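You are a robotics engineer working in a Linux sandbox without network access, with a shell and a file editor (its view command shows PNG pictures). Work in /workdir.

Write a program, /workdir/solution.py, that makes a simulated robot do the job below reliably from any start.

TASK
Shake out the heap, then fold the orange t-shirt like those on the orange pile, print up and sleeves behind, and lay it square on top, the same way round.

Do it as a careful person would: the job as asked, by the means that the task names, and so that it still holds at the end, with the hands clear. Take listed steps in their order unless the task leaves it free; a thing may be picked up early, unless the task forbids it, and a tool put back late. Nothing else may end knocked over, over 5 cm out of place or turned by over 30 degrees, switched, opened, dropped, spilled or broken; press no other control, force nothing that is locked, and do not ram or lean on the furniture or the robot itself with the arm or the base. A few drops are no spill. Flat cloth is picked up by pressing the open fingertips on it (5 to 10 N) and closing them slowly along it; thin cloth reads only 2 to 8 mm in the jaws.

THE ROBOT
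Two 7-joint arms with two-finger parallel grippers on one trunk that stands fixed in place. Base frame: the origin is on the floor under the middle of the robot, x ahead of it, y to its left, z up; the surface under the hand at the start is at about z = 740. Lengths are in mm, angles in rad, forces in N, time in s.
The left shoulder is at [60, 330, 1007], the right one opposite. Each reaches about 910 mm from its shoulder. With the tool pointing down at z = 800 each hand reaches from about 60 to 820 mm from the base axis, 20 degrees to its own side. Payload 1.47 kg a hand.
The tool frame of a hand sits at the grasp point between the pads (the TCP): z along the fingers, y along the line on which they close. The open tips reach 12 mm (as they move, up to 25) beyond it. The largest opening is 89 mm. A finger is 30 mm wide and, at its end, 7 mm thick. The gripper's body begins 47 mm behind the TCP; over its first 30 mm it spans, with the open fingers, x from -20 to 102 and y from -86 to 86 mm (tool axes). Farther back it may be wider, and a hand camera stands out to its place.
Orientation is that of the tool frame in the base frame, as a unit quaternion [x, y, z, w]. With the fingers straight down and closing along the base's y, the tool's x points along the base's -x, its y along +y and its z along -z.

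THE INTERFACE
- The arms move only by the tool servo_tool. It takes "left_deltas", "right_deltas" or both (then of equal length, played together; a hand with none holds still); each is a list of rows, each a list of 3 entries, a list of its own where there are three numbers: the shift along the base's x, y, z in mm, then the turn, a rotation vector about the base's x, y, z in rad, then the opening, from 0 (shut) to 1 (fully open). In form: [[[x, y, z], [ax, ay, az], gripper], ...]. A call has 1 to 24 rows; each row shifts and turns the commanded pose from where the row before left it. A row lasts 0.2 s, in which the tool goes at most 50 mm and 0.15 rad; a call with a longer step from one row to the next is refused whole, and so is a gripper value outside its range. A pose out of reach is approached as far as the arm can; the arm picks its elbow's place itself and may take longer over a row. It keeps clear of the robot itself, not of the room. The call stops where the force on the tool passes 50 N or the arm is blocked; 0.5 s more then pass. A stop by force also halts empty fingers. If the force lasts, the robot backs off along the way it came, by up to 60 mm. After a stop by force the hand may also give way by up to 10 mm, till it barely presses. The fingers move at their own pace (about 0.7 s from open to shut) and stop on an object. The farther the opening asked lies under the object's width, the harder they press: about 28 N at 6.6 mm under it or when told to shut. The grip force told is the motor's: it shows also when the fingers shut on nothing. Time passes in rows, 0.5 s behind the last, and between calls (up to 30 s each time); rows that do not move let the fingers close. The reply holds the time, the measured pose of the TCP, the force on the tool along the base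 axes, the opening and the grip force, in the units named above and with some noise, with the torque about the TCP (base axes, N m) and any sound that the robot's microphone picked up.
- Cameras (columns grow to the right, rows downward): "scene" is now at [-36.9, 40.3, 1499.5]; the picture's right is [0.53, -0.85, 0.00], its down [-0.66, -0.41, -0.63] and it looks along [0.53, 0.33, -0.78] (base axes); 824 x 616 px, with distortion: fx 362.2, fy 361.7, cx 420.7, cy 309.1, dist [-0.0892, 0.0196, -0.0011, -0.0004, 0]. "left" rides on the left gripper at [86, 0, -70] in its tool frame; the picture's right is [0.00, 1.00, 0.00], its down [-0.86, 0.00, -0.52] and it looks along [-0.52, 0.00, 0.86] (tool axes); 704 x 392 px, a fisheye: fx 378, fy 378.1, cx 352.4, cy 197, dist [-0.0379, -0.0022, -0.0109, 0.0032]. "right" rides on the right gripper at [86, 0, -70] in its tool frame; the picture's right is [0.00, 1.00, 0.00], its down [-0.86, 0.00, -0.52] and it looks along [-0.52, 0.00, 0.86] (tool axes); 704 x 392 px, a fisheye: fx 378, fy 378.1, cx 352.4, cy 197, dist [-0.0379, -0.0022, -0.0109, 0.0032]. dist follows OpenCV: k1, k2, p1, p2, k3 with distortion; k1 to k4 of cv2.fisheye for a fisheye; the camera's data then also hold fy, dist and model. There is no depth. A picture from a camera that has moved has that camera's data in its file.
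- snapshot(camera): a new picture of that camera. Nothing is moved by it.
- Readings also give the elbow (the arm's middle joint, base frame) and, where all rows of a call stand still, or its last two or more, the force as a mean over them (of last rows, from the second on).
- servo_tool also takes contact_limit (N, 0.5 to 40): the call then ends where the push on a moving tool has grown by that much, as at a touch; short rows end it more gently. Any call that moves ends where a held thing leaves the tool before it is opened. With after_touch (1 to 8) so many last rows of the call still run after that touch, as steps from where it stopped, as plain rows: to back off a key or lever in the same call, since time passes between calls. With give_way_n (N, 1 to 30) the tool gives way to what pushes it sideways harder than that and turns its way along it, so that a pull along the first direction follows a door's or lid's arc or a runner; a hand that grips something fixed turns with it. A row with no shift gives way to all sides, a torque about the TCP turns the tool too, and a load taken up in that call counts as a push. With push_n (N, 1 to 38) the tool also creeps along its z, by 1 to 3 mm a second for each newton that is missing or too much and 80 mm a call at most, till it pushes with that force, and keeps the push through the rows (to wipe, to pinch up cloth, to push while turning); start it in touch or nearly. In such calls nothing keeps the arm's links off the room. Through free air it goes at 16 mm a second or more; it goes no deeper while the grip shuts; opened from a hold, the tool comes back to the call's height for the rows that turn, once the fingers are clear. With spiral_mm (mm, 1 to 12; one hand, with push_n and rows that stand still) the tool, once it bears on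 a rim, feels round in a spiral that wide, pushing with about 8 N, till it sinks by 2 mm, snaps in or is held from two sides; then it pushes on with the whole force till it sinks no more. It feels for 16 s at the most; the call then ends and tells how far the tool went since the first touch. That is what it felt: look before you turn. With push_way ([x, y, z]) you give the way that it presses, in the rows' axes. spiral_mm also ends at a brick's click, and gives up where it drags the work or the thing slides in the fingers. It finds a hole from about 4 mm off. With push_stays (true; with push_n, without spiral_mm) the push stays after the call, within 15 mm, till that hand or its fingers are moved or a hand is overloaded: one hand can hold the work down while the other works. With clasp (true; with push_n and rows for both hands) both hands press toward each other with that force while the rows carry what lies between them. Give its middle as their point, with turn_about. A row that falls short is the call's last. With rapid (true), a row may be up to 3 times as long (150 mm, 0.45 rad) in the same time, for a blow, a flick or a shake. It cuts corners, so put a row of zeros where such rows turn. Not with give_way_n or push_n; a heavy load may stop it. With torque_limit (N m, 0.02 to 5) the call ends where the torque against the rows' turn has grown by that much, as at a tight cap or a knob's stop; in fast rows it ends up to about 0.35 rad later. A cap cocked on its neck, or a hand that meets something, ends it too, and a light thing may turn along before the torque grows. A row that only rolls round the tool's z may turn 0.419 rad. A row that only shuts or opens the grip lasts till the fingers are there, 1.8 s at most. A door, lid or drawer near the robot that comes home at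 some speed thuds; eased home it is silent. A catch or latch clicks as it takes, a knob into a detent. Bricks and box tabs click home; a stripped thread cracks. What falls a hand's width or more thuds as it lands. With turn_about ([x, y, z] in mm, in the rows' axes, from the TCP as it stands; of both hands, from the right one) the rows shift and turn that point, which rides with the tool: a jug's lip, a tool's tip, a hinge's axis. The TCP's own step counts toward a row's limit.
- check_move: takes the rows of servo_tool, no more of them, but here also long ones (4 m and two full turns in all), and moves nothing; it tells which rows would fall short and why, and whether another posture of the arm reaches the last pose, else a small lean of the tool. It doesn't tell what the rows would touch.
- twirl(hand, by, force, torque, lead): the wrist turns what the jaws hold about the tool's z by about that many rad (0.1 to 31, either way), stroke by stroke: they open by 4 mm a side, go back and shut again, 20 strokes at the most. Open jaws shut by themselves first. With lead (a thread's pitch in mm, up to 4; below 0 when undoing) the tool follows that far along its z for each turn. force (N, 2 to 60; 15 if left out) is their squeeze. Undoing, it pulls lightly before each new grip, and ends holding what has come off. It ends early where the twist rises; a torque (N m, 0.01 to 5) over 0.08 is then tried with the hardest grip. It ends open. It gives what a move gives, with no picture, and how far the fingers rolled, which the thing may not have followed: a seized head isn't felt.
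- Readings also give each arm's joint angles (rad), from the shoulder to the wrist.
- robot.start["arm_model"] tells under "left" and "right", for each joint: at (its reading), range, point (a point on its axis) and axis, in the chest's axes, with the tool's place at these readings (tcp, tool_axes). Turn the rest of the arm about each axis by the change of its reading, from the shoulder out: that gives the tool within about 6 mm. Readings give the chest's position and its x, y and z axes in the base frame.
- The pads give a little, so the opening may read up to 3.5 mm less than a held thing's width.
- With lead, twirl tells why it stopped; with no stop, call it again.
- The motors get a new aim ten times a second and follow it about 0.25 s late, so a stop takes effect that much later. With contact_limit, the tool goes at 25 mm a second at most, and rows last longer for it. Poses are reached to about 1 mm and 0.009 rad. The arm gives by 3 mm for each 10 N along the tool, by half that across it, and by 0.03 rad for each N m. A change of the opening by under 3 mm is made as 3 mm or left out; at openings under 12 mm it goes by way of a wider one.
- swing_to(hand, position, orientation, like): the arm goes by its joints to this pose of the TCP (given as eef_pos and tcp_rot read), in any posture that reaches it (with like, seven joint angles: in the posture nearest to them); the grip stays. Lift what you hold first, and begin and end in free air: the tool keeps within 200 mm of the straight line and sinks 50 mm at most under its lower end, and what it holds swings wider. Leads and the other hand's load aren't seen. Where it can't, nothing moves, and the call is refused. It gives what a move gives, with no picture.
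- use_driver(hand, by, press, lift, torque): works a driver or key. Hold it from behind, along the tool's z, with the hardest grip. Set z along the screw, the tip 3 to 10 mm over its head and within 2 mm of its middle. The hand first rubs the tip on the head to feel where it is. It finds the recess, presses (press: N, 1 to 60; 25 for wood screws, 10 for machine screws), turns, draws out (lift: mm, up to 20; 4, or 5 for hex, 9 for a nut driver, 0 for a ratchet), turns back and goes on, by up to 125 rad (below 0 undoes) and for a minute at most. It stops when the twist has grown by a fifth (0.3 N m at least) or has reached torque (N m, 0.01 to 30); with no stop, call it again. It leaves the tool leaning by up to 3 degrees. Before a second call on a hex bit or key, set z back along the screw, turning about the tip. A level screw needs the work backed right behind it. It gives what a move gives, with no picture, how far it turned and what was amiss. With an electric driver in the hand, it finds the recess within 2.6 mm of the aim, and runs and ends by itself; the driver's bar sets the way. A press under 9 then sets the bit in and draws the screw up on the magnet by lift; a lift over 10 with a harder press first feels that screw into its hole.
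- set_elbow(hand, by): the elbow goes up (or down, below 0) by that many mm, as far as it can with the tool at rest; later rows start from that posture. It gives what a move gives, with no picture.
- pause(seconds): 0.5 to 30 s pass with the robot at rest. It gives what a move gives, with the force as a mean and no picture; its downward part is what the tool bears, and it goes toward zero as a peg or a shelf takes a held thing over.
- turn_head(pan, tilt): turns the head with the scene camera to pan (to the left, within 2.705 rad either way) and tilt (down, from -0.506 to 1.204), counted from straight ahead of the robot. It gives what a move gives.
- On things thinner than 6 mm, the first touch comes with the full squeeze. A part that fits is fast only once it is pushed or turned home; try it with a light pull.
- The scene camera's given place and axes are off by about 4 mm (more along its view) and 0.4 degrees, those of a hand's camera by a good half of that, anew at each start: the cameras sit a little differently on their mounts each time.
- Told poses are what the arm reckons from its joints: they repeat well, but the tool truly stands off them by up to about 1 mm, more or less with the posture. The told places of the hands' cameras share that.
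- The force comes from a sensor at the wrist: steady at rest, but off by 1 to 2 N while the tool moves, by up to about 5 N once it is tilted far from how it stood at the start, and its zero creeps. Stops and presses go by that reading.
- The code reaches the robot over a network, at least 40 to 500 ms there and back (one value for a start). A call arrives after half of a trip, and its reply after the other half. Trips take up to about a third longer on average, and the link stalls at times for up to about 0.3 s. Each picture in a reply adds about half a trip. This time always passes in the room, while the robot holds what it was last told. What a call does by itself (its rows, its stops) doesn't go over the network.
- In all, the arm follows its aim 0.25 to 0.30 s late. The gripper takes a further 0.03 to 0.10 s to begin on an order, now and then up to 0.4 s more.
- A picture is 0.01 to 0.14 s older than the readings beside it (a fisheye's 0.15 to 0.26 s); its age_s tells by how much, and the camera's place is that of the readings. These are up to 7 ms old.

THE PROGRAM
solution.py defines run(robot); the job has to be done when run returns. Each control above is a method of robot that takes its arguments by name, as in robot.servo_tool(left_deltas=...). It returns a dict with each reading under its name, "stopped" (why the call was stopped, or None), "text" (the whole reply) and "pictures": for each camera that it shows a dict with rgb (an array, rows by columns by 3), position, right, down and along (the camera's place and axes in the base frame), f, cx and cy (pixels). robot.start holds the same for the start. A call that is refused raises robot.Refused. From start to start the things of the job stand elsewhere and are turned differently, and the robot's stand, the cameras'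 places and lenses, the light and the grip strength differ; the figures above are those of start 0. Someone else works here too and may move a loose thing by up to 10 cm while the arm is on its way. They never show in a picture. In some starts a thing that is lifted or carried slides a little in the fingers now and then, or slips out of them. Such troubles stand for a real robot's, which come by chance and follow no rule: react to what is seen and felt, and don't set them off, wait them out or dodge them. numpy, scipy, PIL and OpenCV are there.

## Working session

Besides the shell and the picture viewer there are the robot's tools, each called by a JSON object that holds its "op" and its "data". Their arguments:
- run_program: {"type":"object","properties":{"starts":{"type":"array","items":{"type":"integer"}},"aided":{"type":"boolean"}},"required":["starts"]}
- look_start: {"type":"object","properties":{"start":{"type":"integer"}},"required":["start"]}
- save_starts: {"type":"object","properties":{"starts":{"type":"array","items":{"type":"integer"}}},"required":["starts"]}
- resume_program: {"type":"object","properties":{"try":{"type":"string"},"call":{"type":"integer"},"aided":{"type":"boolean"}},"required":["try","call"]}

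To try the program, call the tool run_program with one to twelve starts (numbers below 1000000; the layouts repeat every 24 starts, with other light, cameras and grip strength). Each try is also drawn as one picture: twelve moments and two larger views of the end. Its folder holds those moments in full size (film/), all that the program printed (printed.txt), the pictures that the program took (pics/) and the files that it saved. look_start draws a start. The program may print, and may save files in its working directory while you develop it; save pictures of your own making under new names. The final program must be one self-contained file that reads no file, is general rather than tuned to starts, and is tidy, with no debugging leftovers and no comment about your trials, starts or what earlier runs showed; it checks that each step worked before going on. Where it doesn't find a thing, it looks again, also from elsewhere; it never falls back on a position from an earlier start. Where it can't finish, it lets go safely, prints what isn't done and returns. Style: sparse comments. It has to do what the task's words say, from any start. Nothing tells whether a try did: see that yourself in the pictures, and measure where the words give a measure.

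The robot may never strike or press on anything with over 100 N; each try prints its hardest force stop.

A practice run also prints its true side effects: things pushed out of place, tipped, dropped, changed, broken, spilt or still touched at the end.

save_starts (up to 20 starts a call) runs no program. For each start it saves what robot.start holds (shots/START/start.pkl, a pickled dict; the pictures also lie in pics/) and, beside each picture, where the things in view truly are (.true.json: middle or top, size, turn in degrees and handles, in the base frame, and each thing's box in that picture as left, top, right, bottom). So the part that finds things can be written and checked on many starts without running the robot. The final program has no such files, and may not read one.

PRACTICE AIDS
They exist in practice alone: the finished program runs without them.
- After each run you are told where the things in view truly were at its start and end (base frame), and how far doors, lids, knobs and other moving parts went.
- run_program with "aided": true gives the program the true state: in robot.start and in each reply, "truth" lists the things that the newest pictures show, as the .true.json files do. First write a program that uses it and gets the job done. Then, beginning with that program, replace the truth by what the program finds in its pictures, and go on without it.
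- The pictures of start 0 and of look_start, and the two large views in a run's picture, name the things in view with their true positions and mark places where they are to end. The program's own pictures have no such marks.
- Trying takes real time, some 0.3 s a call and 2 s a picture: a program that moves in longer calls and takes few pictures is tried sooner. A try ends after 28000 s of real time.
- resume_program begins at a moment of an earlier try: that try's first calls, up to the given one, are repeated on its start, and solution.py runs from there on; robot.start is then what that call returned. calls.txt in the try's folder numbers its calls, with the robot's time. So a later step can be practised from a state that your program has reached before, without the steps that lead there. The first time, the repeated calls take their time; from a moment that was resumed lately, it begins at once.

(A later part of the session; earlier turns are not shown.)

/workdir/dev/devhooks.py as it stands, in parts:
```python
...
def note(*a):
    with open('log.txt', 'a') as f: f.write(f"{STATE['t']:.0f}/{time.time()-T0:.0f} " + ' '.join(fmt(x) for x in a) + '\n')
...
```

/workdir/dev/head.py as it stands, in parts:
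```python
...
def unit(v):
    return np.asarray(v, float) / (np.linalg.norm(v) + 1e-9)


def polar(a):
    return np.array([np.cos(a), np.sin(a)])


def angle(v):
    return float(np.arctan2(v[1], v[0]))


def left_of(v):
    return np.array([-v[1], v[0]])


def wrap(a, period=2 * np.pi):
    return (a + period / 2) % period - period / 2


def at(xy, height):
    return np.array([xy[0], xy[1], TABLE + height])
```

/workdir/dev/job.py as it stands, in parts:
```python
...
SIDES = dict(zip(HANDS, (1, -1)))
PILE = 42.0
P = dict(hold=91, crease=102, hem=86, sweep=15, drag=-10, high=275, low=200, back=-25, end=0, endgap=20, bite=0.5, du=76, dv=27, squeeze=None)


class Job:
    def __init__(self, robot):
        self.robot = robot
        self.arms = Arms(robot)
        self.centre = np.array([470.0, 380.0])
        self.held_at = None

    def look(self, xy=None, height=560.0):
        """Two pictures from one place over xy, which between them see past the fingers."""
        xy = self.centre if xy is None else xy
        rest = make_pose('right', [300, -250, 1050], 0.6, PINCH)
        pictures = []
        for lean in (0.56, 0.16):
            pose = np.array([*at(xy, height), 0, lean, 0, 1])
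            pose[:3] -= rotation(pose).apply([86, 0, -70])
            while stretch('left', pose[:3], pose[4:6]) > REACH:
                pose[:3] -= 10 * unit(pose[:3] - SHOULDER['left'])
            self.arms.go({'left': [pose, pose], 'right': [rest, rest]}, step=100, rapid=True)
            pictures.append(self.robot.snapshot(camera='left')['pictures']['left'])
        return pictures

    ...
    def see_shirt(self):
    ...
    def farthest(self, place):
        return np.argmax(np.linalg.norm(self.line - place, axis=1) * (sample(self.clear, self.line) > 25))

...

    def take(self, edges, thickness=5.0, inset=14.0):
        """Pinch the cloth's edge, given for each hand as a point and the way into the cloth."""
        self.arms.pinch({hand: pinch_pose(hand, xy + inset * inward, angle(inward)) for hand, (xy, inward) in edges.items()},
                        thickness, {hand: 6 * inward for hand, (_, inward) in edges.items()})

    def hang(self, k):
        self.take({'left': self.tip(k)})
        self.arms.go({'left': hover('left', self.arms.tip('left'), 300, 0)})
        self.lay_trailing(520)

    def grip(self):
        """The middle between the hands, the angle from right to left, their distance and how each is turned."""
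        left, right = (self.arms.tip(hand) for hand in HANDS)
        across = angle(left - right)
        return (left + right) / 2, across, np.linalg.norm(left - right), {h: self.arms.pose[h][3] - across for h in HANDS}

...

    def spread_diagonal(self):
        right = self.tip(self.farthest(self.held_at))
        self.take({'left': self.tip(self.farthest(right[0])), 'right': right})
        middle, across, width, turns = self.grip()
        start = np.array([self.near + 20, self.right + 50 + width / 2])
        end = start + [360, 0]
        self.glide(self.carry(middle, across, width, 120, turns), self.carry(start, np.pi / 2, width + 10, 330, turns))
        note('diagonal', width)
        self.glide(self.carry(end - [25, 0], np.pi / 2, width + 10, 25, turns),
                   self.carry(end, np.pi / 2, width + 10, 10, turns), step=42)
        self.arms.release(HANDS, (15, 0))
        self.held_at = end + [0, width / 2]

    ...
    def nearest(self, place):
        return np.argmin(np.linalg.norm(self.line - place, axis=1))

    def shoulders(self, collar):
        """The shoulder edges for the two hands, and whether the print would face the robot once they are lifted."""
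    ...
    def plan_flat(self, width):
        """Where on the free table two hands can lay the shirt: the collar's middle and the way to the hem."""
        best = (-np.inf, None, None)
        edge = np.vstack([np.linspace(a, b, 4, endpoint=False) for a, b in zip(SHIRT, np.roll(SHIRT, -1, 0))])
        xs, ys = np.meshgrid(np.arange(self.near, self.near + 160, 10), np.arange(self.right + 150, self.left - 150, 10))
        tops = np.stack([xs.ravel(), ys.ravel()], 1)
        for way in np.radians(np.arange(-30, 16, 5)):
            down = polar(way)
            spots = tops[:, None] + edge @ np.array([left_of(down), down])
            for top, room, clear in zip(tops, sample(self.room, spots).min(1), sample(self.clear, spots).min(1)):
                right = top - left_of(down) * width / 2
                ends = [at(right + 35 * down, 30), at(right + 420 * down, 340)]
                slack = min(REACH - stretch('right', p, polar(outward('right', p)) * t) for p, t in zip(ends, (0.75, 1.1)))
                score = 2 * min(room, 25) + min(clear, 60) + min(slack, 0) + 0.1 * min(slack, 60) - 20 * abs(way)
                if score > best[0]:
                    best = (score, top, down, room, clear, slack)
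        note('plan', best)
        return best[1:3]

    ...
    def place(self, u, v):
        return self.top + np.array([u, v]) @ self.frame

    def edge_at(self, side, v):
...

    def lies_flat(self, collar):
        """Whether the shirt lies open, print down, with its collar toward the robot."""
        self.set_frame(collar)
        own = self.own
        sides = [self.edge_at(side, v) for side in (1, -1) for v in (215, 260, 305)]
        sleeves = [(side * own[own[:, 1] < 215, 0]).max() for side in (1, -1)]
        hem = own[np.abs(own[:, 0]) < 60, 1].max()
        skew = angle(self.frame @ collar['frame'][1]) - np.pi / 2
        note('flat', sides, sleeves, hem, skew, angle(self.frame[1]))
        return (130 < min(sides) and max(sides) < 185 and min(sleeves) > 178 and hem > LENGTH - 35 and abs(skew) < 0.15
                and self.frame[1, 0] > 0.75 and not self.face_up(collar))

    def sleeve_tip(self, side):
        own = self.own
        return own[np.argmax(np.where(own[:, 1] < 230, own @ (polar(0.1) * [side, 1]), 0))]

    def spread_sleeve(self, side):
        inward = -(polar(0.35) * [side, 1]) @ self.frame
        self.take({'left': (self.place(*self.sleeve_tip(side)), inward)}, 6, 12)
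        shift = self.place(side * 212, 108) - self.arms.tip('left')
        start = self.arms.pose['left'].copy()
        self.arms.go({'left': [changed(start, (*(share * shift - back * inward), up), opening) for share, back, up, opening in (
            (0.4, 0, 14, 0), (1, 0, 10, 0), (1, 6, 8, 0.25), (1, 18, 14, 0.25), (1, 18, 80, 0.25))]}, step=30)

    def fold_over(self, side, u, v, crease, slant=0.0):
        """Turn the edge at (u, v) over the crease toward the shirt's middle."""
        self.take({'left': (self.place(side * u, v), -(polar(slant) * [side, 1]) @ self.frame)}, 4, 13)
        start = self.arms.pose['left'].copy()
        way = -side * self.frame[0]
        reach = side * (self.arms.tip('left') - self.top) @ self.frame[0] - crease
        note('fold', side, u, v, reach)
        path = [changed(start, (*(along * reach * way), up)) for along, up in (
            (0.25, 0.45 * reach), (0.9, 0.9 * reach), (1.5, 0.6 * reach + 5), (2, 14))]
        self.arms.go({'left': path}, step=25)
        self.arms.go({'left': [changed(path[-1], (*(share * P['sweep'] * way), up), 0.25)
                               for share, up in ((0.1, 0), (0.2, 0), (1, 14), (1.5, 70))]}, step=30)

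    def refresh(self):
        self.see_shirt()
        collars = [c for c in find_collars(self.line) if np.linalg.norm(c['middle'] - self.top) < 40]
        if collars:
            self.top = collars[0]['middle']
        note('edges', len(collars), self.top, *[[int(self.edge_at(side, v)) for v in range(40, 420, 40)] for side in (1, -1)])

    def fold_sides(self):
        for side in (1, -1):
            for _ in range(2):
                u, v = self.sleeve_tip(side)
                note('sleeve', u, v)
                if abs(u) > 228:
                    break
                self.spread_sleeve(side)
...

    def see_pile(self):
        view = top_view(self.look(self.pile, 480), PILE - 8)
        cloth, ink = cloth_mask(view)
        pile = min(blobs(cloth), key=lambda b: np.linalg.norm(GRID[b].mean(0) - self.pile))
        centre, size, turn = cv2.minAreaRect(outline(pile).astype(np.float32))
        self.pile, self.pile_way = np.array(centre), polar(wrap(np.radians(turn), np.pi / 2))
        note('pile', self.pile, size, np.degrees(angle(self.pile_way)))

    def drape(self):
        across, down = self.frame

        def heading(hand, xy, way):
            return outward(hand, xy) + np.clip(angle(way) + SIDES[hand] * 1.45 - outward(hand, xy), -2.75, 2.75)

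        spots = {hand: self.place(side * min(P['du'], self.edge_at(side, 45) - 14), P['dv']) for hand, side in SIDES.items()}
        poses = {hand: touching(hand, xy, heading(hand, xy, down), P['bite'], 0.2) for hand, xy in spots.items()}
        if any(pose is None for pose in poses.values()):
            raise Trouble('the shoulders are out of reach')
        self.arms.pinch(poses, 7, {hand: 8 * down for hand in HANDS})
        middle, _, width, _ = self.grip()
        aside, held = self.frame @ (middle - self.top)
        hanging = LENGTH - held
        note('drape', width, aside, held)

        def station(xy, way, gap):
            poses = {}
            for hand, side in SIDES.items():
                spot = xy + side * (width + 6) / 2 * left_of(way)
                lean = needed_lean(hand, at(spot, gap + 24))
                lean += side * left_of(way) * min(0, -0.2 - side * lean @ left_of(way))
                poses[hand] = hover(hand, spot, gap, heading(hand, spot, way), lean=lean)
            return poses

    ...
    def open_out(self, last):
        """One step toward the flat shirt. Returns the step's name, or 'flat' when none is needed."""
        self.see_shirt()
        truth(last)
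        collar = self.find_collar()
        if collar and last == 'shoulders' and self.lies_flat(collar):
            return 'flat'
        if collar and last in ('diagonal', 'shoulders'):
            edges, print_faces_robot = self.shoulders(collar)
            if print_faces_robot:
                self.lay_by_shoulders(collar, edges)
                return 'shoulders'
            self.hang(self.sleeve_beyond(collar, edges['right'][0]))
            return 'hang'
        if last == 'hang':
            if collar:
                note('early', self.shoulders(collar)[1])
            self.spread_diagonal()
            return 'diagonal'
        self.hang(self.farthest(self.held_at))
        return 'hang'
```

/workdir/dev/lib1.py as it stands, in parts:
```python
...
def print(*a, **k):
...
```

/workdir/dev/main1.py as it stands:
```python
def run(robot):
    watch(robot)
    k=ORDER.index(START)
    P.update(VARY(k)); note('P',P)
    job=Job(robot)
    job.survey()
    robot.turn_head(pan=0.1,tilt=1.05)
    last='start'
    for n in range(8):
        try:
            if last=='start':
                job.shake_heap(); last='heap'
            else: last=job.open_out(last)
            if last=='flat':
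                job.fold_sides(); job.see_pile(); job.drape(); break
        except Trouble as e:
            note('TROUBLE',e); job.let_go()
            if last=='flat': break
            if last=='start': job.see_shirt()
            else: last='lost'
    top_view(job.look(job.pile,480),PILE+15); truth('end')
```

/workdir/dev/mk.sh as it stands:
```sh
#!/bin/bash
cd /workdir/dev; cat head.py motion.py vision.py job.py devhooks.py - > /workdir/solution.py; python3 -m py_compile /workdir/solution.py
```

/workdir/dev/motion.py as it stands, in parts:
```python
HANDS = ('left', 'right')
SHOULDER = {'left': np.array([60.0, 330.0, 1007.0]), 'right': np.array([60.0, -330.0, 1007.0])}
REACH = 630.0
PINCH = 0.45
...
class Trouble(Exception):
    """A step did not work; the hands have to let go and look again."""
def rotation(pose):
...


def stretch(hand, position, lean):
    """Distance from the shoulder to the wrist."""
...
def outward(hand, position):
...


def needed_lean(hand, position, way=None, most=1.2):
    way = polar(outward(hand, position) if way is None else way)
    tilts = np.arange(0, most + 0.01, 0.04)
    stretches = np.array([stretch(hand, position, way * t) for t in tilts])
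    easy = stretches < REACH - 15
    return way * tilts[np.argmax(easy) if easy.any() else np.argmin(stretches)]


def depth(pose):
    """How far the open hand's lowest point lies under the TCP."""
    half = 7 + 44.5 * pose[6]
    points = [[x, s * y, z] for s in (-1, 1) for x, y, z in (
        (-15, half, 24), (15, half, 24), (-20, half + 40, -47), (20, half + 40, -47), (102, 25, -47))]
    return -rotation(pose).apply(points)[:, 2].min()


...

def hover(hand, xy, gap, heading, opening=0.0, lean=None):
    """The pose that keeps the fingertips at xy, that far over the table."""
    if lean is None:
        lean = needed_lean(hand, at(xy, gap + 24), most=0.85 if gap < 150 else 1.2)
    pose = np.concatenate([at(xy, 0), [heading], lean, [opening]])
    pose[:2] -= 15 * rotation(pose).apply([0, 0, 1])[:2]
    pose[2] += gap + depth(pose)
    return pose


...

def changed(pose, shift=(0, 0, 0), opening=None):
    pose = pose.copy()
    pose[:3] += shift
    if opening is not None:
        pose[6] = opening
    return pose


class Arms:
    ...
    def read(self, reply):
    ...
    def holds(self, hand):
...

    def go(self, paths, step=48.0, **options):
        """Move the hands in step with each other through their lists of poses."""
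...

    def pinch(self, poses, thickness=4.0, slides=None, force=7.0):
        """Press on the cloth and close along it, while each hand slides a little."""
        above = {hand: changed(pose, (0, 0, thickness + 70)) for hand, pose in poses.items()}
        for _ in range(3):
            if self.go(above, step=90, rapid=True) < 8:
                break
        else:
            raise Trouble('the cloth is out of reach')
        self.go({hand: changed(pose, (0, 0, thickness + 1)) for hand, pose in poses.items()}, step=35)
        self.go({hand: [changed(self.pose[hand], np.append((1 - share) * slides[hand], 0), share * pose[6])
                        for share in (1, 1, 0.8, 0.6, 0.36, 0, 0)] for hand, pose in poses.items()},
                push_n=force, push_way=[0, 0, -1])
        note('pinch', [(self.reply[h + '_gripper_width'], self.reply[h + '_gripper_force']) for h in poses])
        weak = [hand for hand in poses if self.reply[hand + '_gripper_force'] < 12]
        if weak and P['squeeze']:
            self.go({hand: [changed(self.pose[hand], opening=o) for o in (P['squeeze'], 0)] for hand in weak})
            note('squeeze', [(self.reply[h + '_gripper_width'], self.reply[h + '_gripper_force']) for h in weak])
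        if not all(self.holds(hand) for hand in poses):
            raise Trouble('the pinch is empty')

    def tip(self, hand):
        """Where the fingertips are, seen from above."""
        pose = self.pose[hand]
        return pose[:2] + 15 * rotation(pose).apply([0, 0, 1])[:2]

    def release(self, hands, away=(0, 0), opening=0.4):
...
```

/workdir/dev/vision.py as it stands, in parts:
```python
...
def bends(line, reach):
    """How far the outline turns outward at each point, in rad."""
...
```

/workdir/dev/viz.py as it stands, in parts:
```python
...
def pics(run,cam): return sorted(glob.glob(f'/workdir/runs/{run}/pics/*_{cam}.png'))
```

View /tmp/v.png

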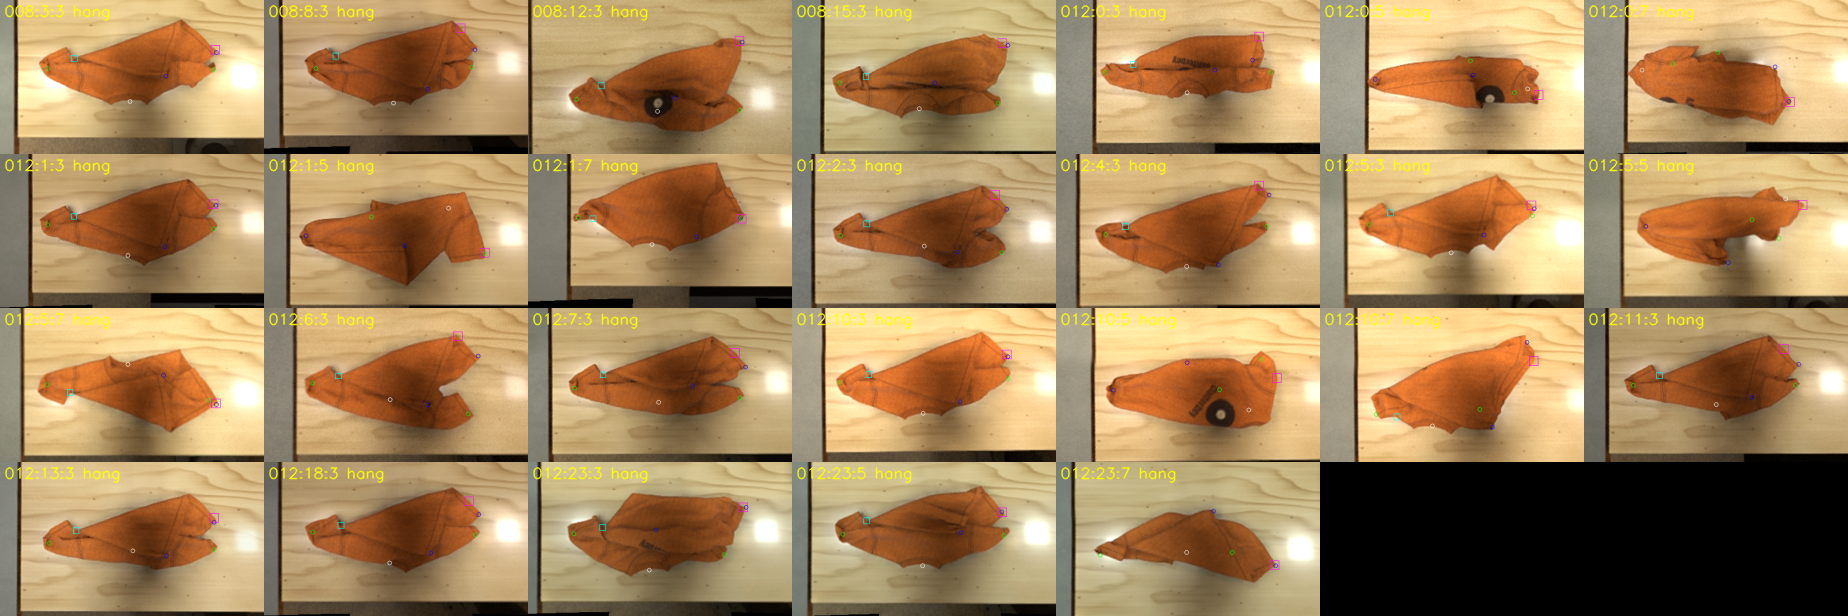

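```bash
cd /workdir/dev; cp job.py job_old2.py; cp motion.py motion_old2.py
python3 - <<'E'
s=open('motion.py').read()
a=s.index('def needed_lean'); b=s.index('def depth')
s=s[:a]+'''def needed_lean(hand, position, way=None, most=1.2, base=(0, 0)):
    way = polar(outward(hand, position) if way is None else way)
    leans = base + way * np.arange(0, most + 0.01, 0.04)[:, None]
    stretches = np.array([stretch(hand, position, lean) for lean in leans])
    easy = stretches < REACH - 15
    return leans[np.argmax(easy) if easy.any() else np.argmin(stretches)]


'''+s[b:]
a=s.index('def hover'); b=s.index('def changed')
s=s[:a]+'''def hover(hand, xy, gap, heading, opening=0.0, lean=(0, 0)):
    """The pose that keeps the fingertips at xy, that far over the table, leaning on as the reach demands."""
    lean = needed_lean(hand, at(xy, gap + 24), most=0.85 if gap < 150 else 1.2, base=lean)
    pose = np.concatenate([at(xy, 0), [heading], lean, [opening]])
    pose[:2] -= 15 * rotation(pose).apply([0, 0, 1])[:2]
    pose[2] += gap + depth(pose)
    return pose


def touching(hand, xy, heading, opening=PINCH, camera_down=0.0, roll=(0, 0)):
    """Both fingertips on the table round xy, leaning only as the reach demands; None if it is too far."""
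    camera_up = np.cos(heading - outward(hand, xy)) >= 0 and not camera_down
    way = polar(heading) * (1 if camera_up else -1)
    tilt = np.linalg.norm(needed_lean(hand, at(xy, 24), angle(way), 0.8 if camera_up else 0.52))
    tilt = max(tilt, camera_down)
    back = 24 * np.sin(tilt) - 15 * np.cos(tilt) * min(1, tilt / 0.15)
    pose = np.concatenate([at(xy - back * way, 0), [heading], tilt * way + roll, [opening]])
    pose[2] += depth(pose)
    return pose if stretch(hand, pose[:3], pose[4:6]) < REACH else None


def elbow_room(hand, pose):
    """Distance from the wrist to the other arm's shoulder."""
    other = SHOULDER[hand] * [1, -1, 1]
    return np.linalg.norm(pose[:3] - rotation(pose).apply([0, 0, 247]) - other)


def pinch_pose(hand, xy, across, opening=PINCH):
    """A touching pose that closes as nearly along `across` as the reach allows."""
    out = outward(hand, xy)
    poses = [touching(hand, xy, out + share * wrap(across + np.pi / 2 - out, np.pi), opening)
             for share in np.linspace(1, 0, 7)]
    poses = [pose for pose in poses if pose is not None]
    if not poses:
        raise Trouble('the cloth is out of reach')
    return max(poses, key=lambda pose: min(elbow_room(hand, pose), 225))


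'''+s[b:]
a=s.index('    def pinch('); b=s.index('    def tip(')
s=s[:a]+'''    def pinch(self, poses, slides, thickness=4.0, force=7.0, least=1.4):
        """Press on the cloth and close along it, while each hand slides a little. Returns the hands left empty."""
        above = {hand: changed(pose, (0, 0, thickness + 70)) for hand, pose in poses.items()}
        if not any(self.go(above, step=90, rapid=True) < 8 for _ in range(3)):
            raise Trouble('the cloth is out of reach')
        if self.go({hand: changed(pose, (0, 0, thickness + 1)) for hand, pose in poses.items()}, step=35) > 12:
            raise Trouble('the cloth is out of reach')
        self.go({hand: [changed(self.pose[hand], np.append((1 - share) * slides[hand], 0), share * pose[6])
                        for share in (1, 1, 0.8, 0.6, 0.36, 0, 0)] for hand, pose in poses.items()},
                push_n=force, push_way=[0, 0, -1])
        note('pinch', [(self.reply[h + '_gripper_width'], self.reply[h + '_gripper_force'], self.pose[h][2] - poses[h][2]) for h in poses])
        return [hand for hand in poses if self.reply[hand + '_gripper_width'] < least]

'''+s[b:]
open('motion.py','w').write(s)

s=open('job.py').read()
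s=s.replace(s[s.index('P = dict('):s.index('class Job')],'''POSTURE = [-0.7, -0.7, 0.1, 2.2, 0.4, 1.2, -0.6]
P = dict(hold=130, crease=104, hem=90, hemv=385, roll=0.7, sleeve='mid', bite=0.45, drag=10, high=275, low=200, back=-5, end=10, endgap=20, du=76, dv=30)


''')
s=s.replace('''            pictures.append(self.robot''','''            if abs(self.arms.reply['left_joint angles'][2]) > 1.2:
                self.arms.read(self.robot.swing_to(hand='left', position=pose[:3].tolist(),
                                                   orientation=rotation(pose).as_quat().tolist(), like=POSTURE))
                note('swing', self.arms.reply['left_joint angles'])
            pictures.append(self.robot''')
a=s.index('    def take('); b=s.index('    def hang(')
s=s[:a]+'''    def take(self, edges, thickness=5.0, bite=PINCH):
        """Pinch the cloth's edge, given for each hand as a point and the way into the cloth."""
        empty = list(edges)
        for extra in (0, 0.15):
            poses = {hand: pinch_pose(hand, edges[hand][0] + (44 * (bite + extra) - 6) * edges[hand][1],
                                      angle(edges[hand][1]), bite + extra) for hand in empty}
            empty = self.arms.pinch(poses, {hand: 6 * edges[hand][1] for hand in empty}, thickness)
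            if not empty:
                return
            self.arms.release(empty)
        raise Trouble('the pinch is empty')

'''+s[b:]
a=s.index('    def spread_diagonal('); b=s.index('        middle, across, width, turns = self.grip()\n        start')
s=s[:a]+'''    def ends(self):
        """The held end of the trailed shirt and the other one; beyond a sleeve, that is the hem on its armpit's side."""
        last = self.farthest(self.held_at)
        first = self.farthest(self.line[last])
        axis = unit(self.line[last] - self.line[first])
        along, aside = np.array([axis, left_of(axis)]) @ (self.line - self.line[first]).T
        bend = np.where((along > 45) & (along < 150), bends(self.line, 9), 0)
        if bend.min() < -0.8:
            side = np.sign(wrap(first - np.argmin(bend), len(self.line)))
            last = np.argmax(np.where(along > 0.75 * along[last], along + 1.4 * side * aside, 0))
        return {'left': self.tip(first), 'right': self.tip(last)}

    def spread_diagonal(self):
        self.take(self.ends())
'''+s[b:]
s=s.replace('''        start = np.array([self.near + 20, self.right + 50 + width / 2])
        end = start + [360, 0]''','''        start = np.array([max(self.near + 20, 250), self.right + 50 + width / 2])
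        end = start + [360, 0]''')
s=s.replace("self.held_at = end + [0, width / 2]","self.held_at = end - [0, width / 2]")
s=s.replace("score = 2 * min(room, 25) + min(clear, 60) + min(slack, 0) + 0.1 * min(slack, 60) - 20 * abs(way)",
"score = (2 * min(room, 25) + min(clear, 60) + min(slack, 0) + 0.1 * min(slack, 60) - 20 * abs(way)\n                         + 0.3 * min(top[0], 270))")
a=s.index('    def sleeve_tip('); b=s.index('    def see_pile(')
s=s[:a]+'''    def sleeve_tip(self, side):
        own = self.own
        return own[np.argmax(np.where(own[:, 1] < 230, own @ (polar(0.1) * [side, 1]), 0))]

    def fold_over(self, side, edge, crease, slant, stack):
        """Turn the edge over the crease toward the shirt's middle, and let it slide off the lower finger."""
        way = -side * self.frame[0]
        self.take({'left': (self.place(*edge), -(polar(slant) * [side, 1]) @ self.frame)}, 4, P['bite'])
        start, heading = self.arms.tip('left'), self.arms.pose['left'][3]
        reach = (self.top - start) @ way - crease
        twist = 2 * wrap(angle(self.frame[1]) - heading, np.pi)
        note('fold', side, edge, reach, twist)

        def pose(along, gap, share=1.0, opening=0.0):
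            return hover('left', start + along * way, gap, heading + share * twist, opening, -share * P['roll'] * way)

        self.arms.go({'left': [pose(0.25 * reach, 0.4 * reach + 3, 0.1), pose(0.9 * reach, 0.8 * reach + 3, 0.45),
                               pose(1.5 * reach, 0.55 * reach + stack / 2, 0.8), pose(2 * reach, stack)]}, step=25)
        if not self.arms.holds('left'):
            raise Trouble('the edge slipped')
        self.arms.go({'left': [pose(2 * reach + along, stack + up, opening=0.22)
                               for along, up in ((0, -3), (1, -3), (30, 12), (45, 80))]}, step=30)

    def refresh(self):
        self.see_shirt()
        note('edges', 1, self.top, *[[int(self.edge_at(side, v)) for v in range(40, 420, 40)] for side in (1, -1)], STATE['truth']['top_z'])

    def fold_sides(self):
        for side, stack in ((1, 11), (-1, 19)):
            self.fold_over(side, (side * self.edge_at(side, P['hemv']), P['hemv']), P['hem'], 0, 9)
            self.refresh()
            tip = self.sleeve_tip(side)
            if P['sleeve'] == 'mid':
                self.fold_over(side, self.own[self.nearest(self.place(*(tip + [-side * 18, 32])))], P['crease'], 0.5, stack)
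            else:
                self.fold_over(side, tip + [0, 6], P['crease'], 0.1, stack)
            self.refresh()

'''+s[b:]
a=s.index('        spots = {hand: self.place('); b=s.index('        middle, _, width, _ = self.grip()')
s=s[:a]+'''        empty = list(HANDS)
        for deeper in (0, 8, 4):
            poses = {}
            for hand in empty:
                xy = self.place(SIDES[hand] * np.clip(self.edge_at(SIDES[hand], 45) - 15, 66, P['du']), P['dv'] + deeper)
                poses[hand] = touching(hand, xy, heading(hand, xy, down), 0.56, 0.2, 0.06 * down)
            if any(pose is None for pose in poses.values()):
                raise Trouble('the shoulders are out of reach')
            empty = self.arms.pinch(poses, {hand: 7 * down for hand in empty}, 7, 8, 2.3)
            if not empty:
                break
            self.arms.release(empty)
        else:
            raise Trouble('the pinch is empty')
'''+s[b:]
s=s.replace('''                lean = needed_lean(hand, at(spot, gap + 24))
                lean += side * left_of(way) * min(0, -0.2 - side * lean @ left_of(way))
                poses[hand] = hover(hand, spot, gap, heading(hand, spot, way), lean=lean)
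''','''                poses[hand] = hover(hand, spot, gap, heading(hand, spot, way), lean=-0.22 * side * left_of(way))
''')
s=s.replace('''        if last == 'hang':
            if collar:
                note('early', self.shoulders(collar)[1])
''','''        if last == 'hang':
''')
s=s.replace('''        self.hang(self.farthest(self.held_at))
''','''        self.hang(self.farthest(self.line[self.farthest(self.held_at)] if last == 'diagonal' else self.held_at))
''')
s=s.replace("min(sleeves) > 178","min(sleeves) > 200")
open('job.py','w').write(s)
E
sed -n '/def drape/,/def let_go/p' job.py
```

```text
    def drape(self):
        across, down = self.frame

        def heading(hand, xy, way):
            return outward(hand, xy) + np.clip(angle(way) + SIDES[hand] * 1.45 - outward(hand, xy), -2.75, 2.75)

        empty = list(HANDS)
        for deeper in (0, 8, 4):
            poses = {}
            for hand in empty:
                xy = self.place(SIDES[hand] * np.clip(self.edge_at(SIDES[hand], 45) - 15, 66, P['du']), P['dv'] + deeper)
                poses[hand] = touching(hand, xy, heading(hand, xy, down), 0.56, 0.2, 0.06 * down)
            if any(pose is None for pose in poses.values()):
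                raise Trouble('the shoulders are out of reach')
            empty = self.arms.pinch(poses, {hand: 7 * down for hand in empty}, 7, 8, 2.3)
            if not empty:
                break
            self.arms.release(empty)
        else:
            raise Trouble('the pinch is empty')
        middle, _, width, _ = self.grip()
        aside, held = self.frame @ (middle - self.top)
        hanging = LENGTH - held
        note('drape', width, aside, held)

        def station(xy, way, gap):
            poses = {}
            for hand, side in SIDES.items():
                spot = xy + side * (width + 6) / 2 * left_of(way)
                poses[hand] = hover(hand, spot, gap, heading(hand, spot, way), lean=-0.22 * side * left_of(way))
            return poses

        self.glide(station(middle + 15 * down, down, 50), station(middle + 130 * down, down, 220),
                   station(middle + 240 * down, down, hanging + 80), step=35)
        way = self.pile_way
        fold = self.pile - 111 * way + aside * left_of(way)

        def over(along, gap):
            return station(fold + along * way, way, PILE + gap)

        self.glide(over(175, hanging + 38), over(175, hanging + 20), step=30)
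        photo(self.robot)
        self.glide(over(140, hanging - 15), over(P['drag'], P['high']), step=25)
        photo(self.robot)
        self.glide(over(P['back'], P['low']), step=25)
        photo(self.robot)
        end = 222 - held + P['end']
        self.glide(over(end - 30, P['endgap'] + 30), over(end, P['endgap']), step=25)
        photo(self.robot)
        self.arms.go({hand: [changed(self.arms.pose[hand], (*(along * way), up), 0.25)
                             for along, up in ((2, 0), (4, 0), (35, 0), (55, 70))] for hand in HANDS}, step=30)

    def let_go(self):
```

```bash
cd /workdir/dev; sed -i 's/for n in range(8)/for n in range(9)/' main1.py
(cat <<'E'
ORDER=[0,1,3,5,8,9,10,14,16,17,19,23]
def VARY(k):
    return dict(zip(('roll','sleeve','bite','hemv'),[(.7,'mid',.45,385),(.7,'tip',.45,385),(0,'mid',.45,385),(.7,'mid',.34,385),(.7,'tip',.34,360),(.7,'mid',.45,360),(.35,'mid',.34,385),(0,'tip',.34,385),(.7,'mid',.34,400),(.7,'tip',.45,400),(1.0,'mid',.45,385),(.7,'mid',.34,360)][k]))
E
cat main1.py) | ./mk.sh
cat > fake.py <<'E'
# kinematic dry run: replays the pictures of an earlier try, to catch coding errors
import sys,os,glob,json,pickle,numpy as np
from PIL import Image
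from scipy.spatial.transform import Rotation as R
src=f'/workdir/runs/{sys.argv[1]}'; st=sys.argv[2] if len(sys.argv)>2 else src.split('start')[-1]
os.makedirs(f'/tmp/fake_start{st}',exist_ok=True); os.chdir(f'/tmp/fake_start{st}')
for f in glob.glob('*'): os.remove(f)
def load(p):
    c={k:(np.array(v) if isinstance(v,list) else v) for k,v in json.load(open(p[:-3]+'json')).items()}
    c['rgb']=np.array(Image.open(p).convert('RGB')); return c
class Robot:
    class Refused(Exception): pass
    def __init__(s):
        s.start=pickle.load(open('/workdir/shots/0/start.pkl','rb')); s.s=dict(s.start); s.s['stopped']=None
        s.pics=sorted(glob.glob(src+'/pics/*_left.png'))[1:]; s.n=0
    def servo_tool(s,**k):
        for h in('left','right'):
            rows=k.get(h+'_deltas',[]); assert len(rows)<=24
            for d,r,g in rows:
                f=3 if k.get('rapid') else 1
                assert np.linalg.norm(d)<=50*f and np.linalg.norm(r)<=0.15*f,(d,r)
                s.s[h+'_eef_pos']=(np.array(s.s[h+'_eef_pos'])+d).tolist()
                s.s[h+'_tcp_rot']=(R.from_rotvec(r)*R.from_quat(s.s[h+'_tcp_rot'])).as_quat().tolist()
                s.s[h+'_gripper_width']=max(88.9*g,3.0)
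                q=list(s.s[h+'_joint angles']); q[6]+=r[2]*(1 if h=='left' else -1); s.s[h+'_joint angles']=q
            s.s['time']+=0.2*len(rows)
        return dict(s.s)
    def snapshot(s,camera):
        if camera!='left': return dict(s.s)
        s.n+=1
        return dict(s.s,pictures={'left':load(s.pics[min(s.n-1,len(s.pics)-2+(s.n-1)%2)])},truth=[dict(name='orange t-shirt',own_corners=[[0]*3]*4,neck=[0]*3,lies_open=0,top_z=0,corners=[[0]*3]*4)])
    def turn_head(s,**k): return dict(s.s)
    def swing_to(s,**k): return dict(s.s)
    def pause(s,**k): return dict(s.s)
g={}; exec(compile(open('/workdir/solution.py').read(),'/workdir/solution.py','exec'),g); g['run'](Robot())
if os.path.exists('log.txt'): print(open('log.txt').read())
E
python3 fake.py 012_start4 0 | cut -c1-170 | grep -vE "view|truth"
```

```text
0/0 P {'hold': 130, 'crease': 104, 'hem': 90, 'hemv': 385, 'roll': 0.7, 'sleeve': 'mid', 'bite': 0.45, 'drag': 10, 'high': 275, 'low': 200, 'back': -5, 'end': 10, 'endgap
5/0 survey 192 726 152 843
21/1 pinch [[3 0 6]]
32/1 collar 100 9.55 0.754 [[0.368 96] [-0.0552 0]]
39/1 pinch [[3 0 6] [3 0 6]]
44/1 diagonal 428
54/1 collar 107 12.3 0.597 [[0.426 96] [0.44 96]]
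54/1 face 0.0116 0
60/1 pinch [[3 0 5] [3 0 5]]
60/2 plan [193 [272.  404.5] [1. 0.] 28 64 16.7]
67/2 shoulders 313 72.8
78/2 collar 105 11.6 0.53 [[0.489 96] [0.482 96]]
78/2 flat [157 156 158 154 155 156] [241 240] 429 -0.0229 0.0233
78/2 face 0.00943 0
80/2 pinch [[3 0 5]]
80/2 fold 1 [154 385] 44.4 0
86/2 edges 1 [213.99 390.47] [85 89 88 89 96 100 106 112 117 123] [122 211 240 211 153 154 155 156 156 156] 0
89/2 pinch [[3 0 5]]
89/2 fold 1 [103.06 258.15] -18.3 1
96/3 edges 1 [213.99 390.47] [85 89 91 93 99 105 110 114 117 114] [122 206 238 209 149 150 149 149 150 147] 0
99/3 pinch [[3 0 5]]
99/3 fold -1 [-148 385] 38.1 4.44e-16
105/3 edges 1 [213.99 390.47] [80 84 88 91 98 104 110 114 117 116] [76 74 73 74 73 77 82 106 128 133] 0
108/3 pinch [[3 0 5]]
108/3 fold -1 [-79.03 254.18] -42.3 -1
115/3 edges 1 [213.99 390.47] [80 84 88 91 99 104 110 114 117 116] [76 74 75 77 78 82 84 87 86 78] 0
119/3 pile [323.12   5.21] [217 181] 0.151
125/3 pinch [[3 0 8] [3 0 8]]
125/3 drape 106 1.64e-14 36.3
```

```bash
cd /workdir/dev; sed -i "s/np.clip(self.edge_at(SIDES\[hand\], 45) - 15, 66, P\['du'\])/np.clip(self.edge_at(SIDES[hand], 45) - 10, 74, 86)/" job.py
cat > vary.py <<'E'
ORDER=[0,1,3,5,8,9,10,14,16,17,19,23]
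def VARY(k):
    return dict(zip(('roll','sleeve','bite','hemv'),[(.7,'mid',.45,385),(.7,'tip',.45,385),(0,'mid',.45,385),(.7,'mid',.34,385),(.7,'tip',.34,360),(.7,'mid',.45,360),(.35,'mid',.34,385),(0,'tip',.34,385),(.7,'mid',.34,400),(.7,'tip',.45,400),(1.0,'mid',.45,385),(.7,'mid',.34,360)][k]))
E
cat vary.py main1.py | ./mk.sh; grep -n "74, 86" /workdir/solution.py | cut -c1-80
```

```text
705:                xy = self.place(SIDES[hand] * np.clip(self.edge_at(SIDES[han
```

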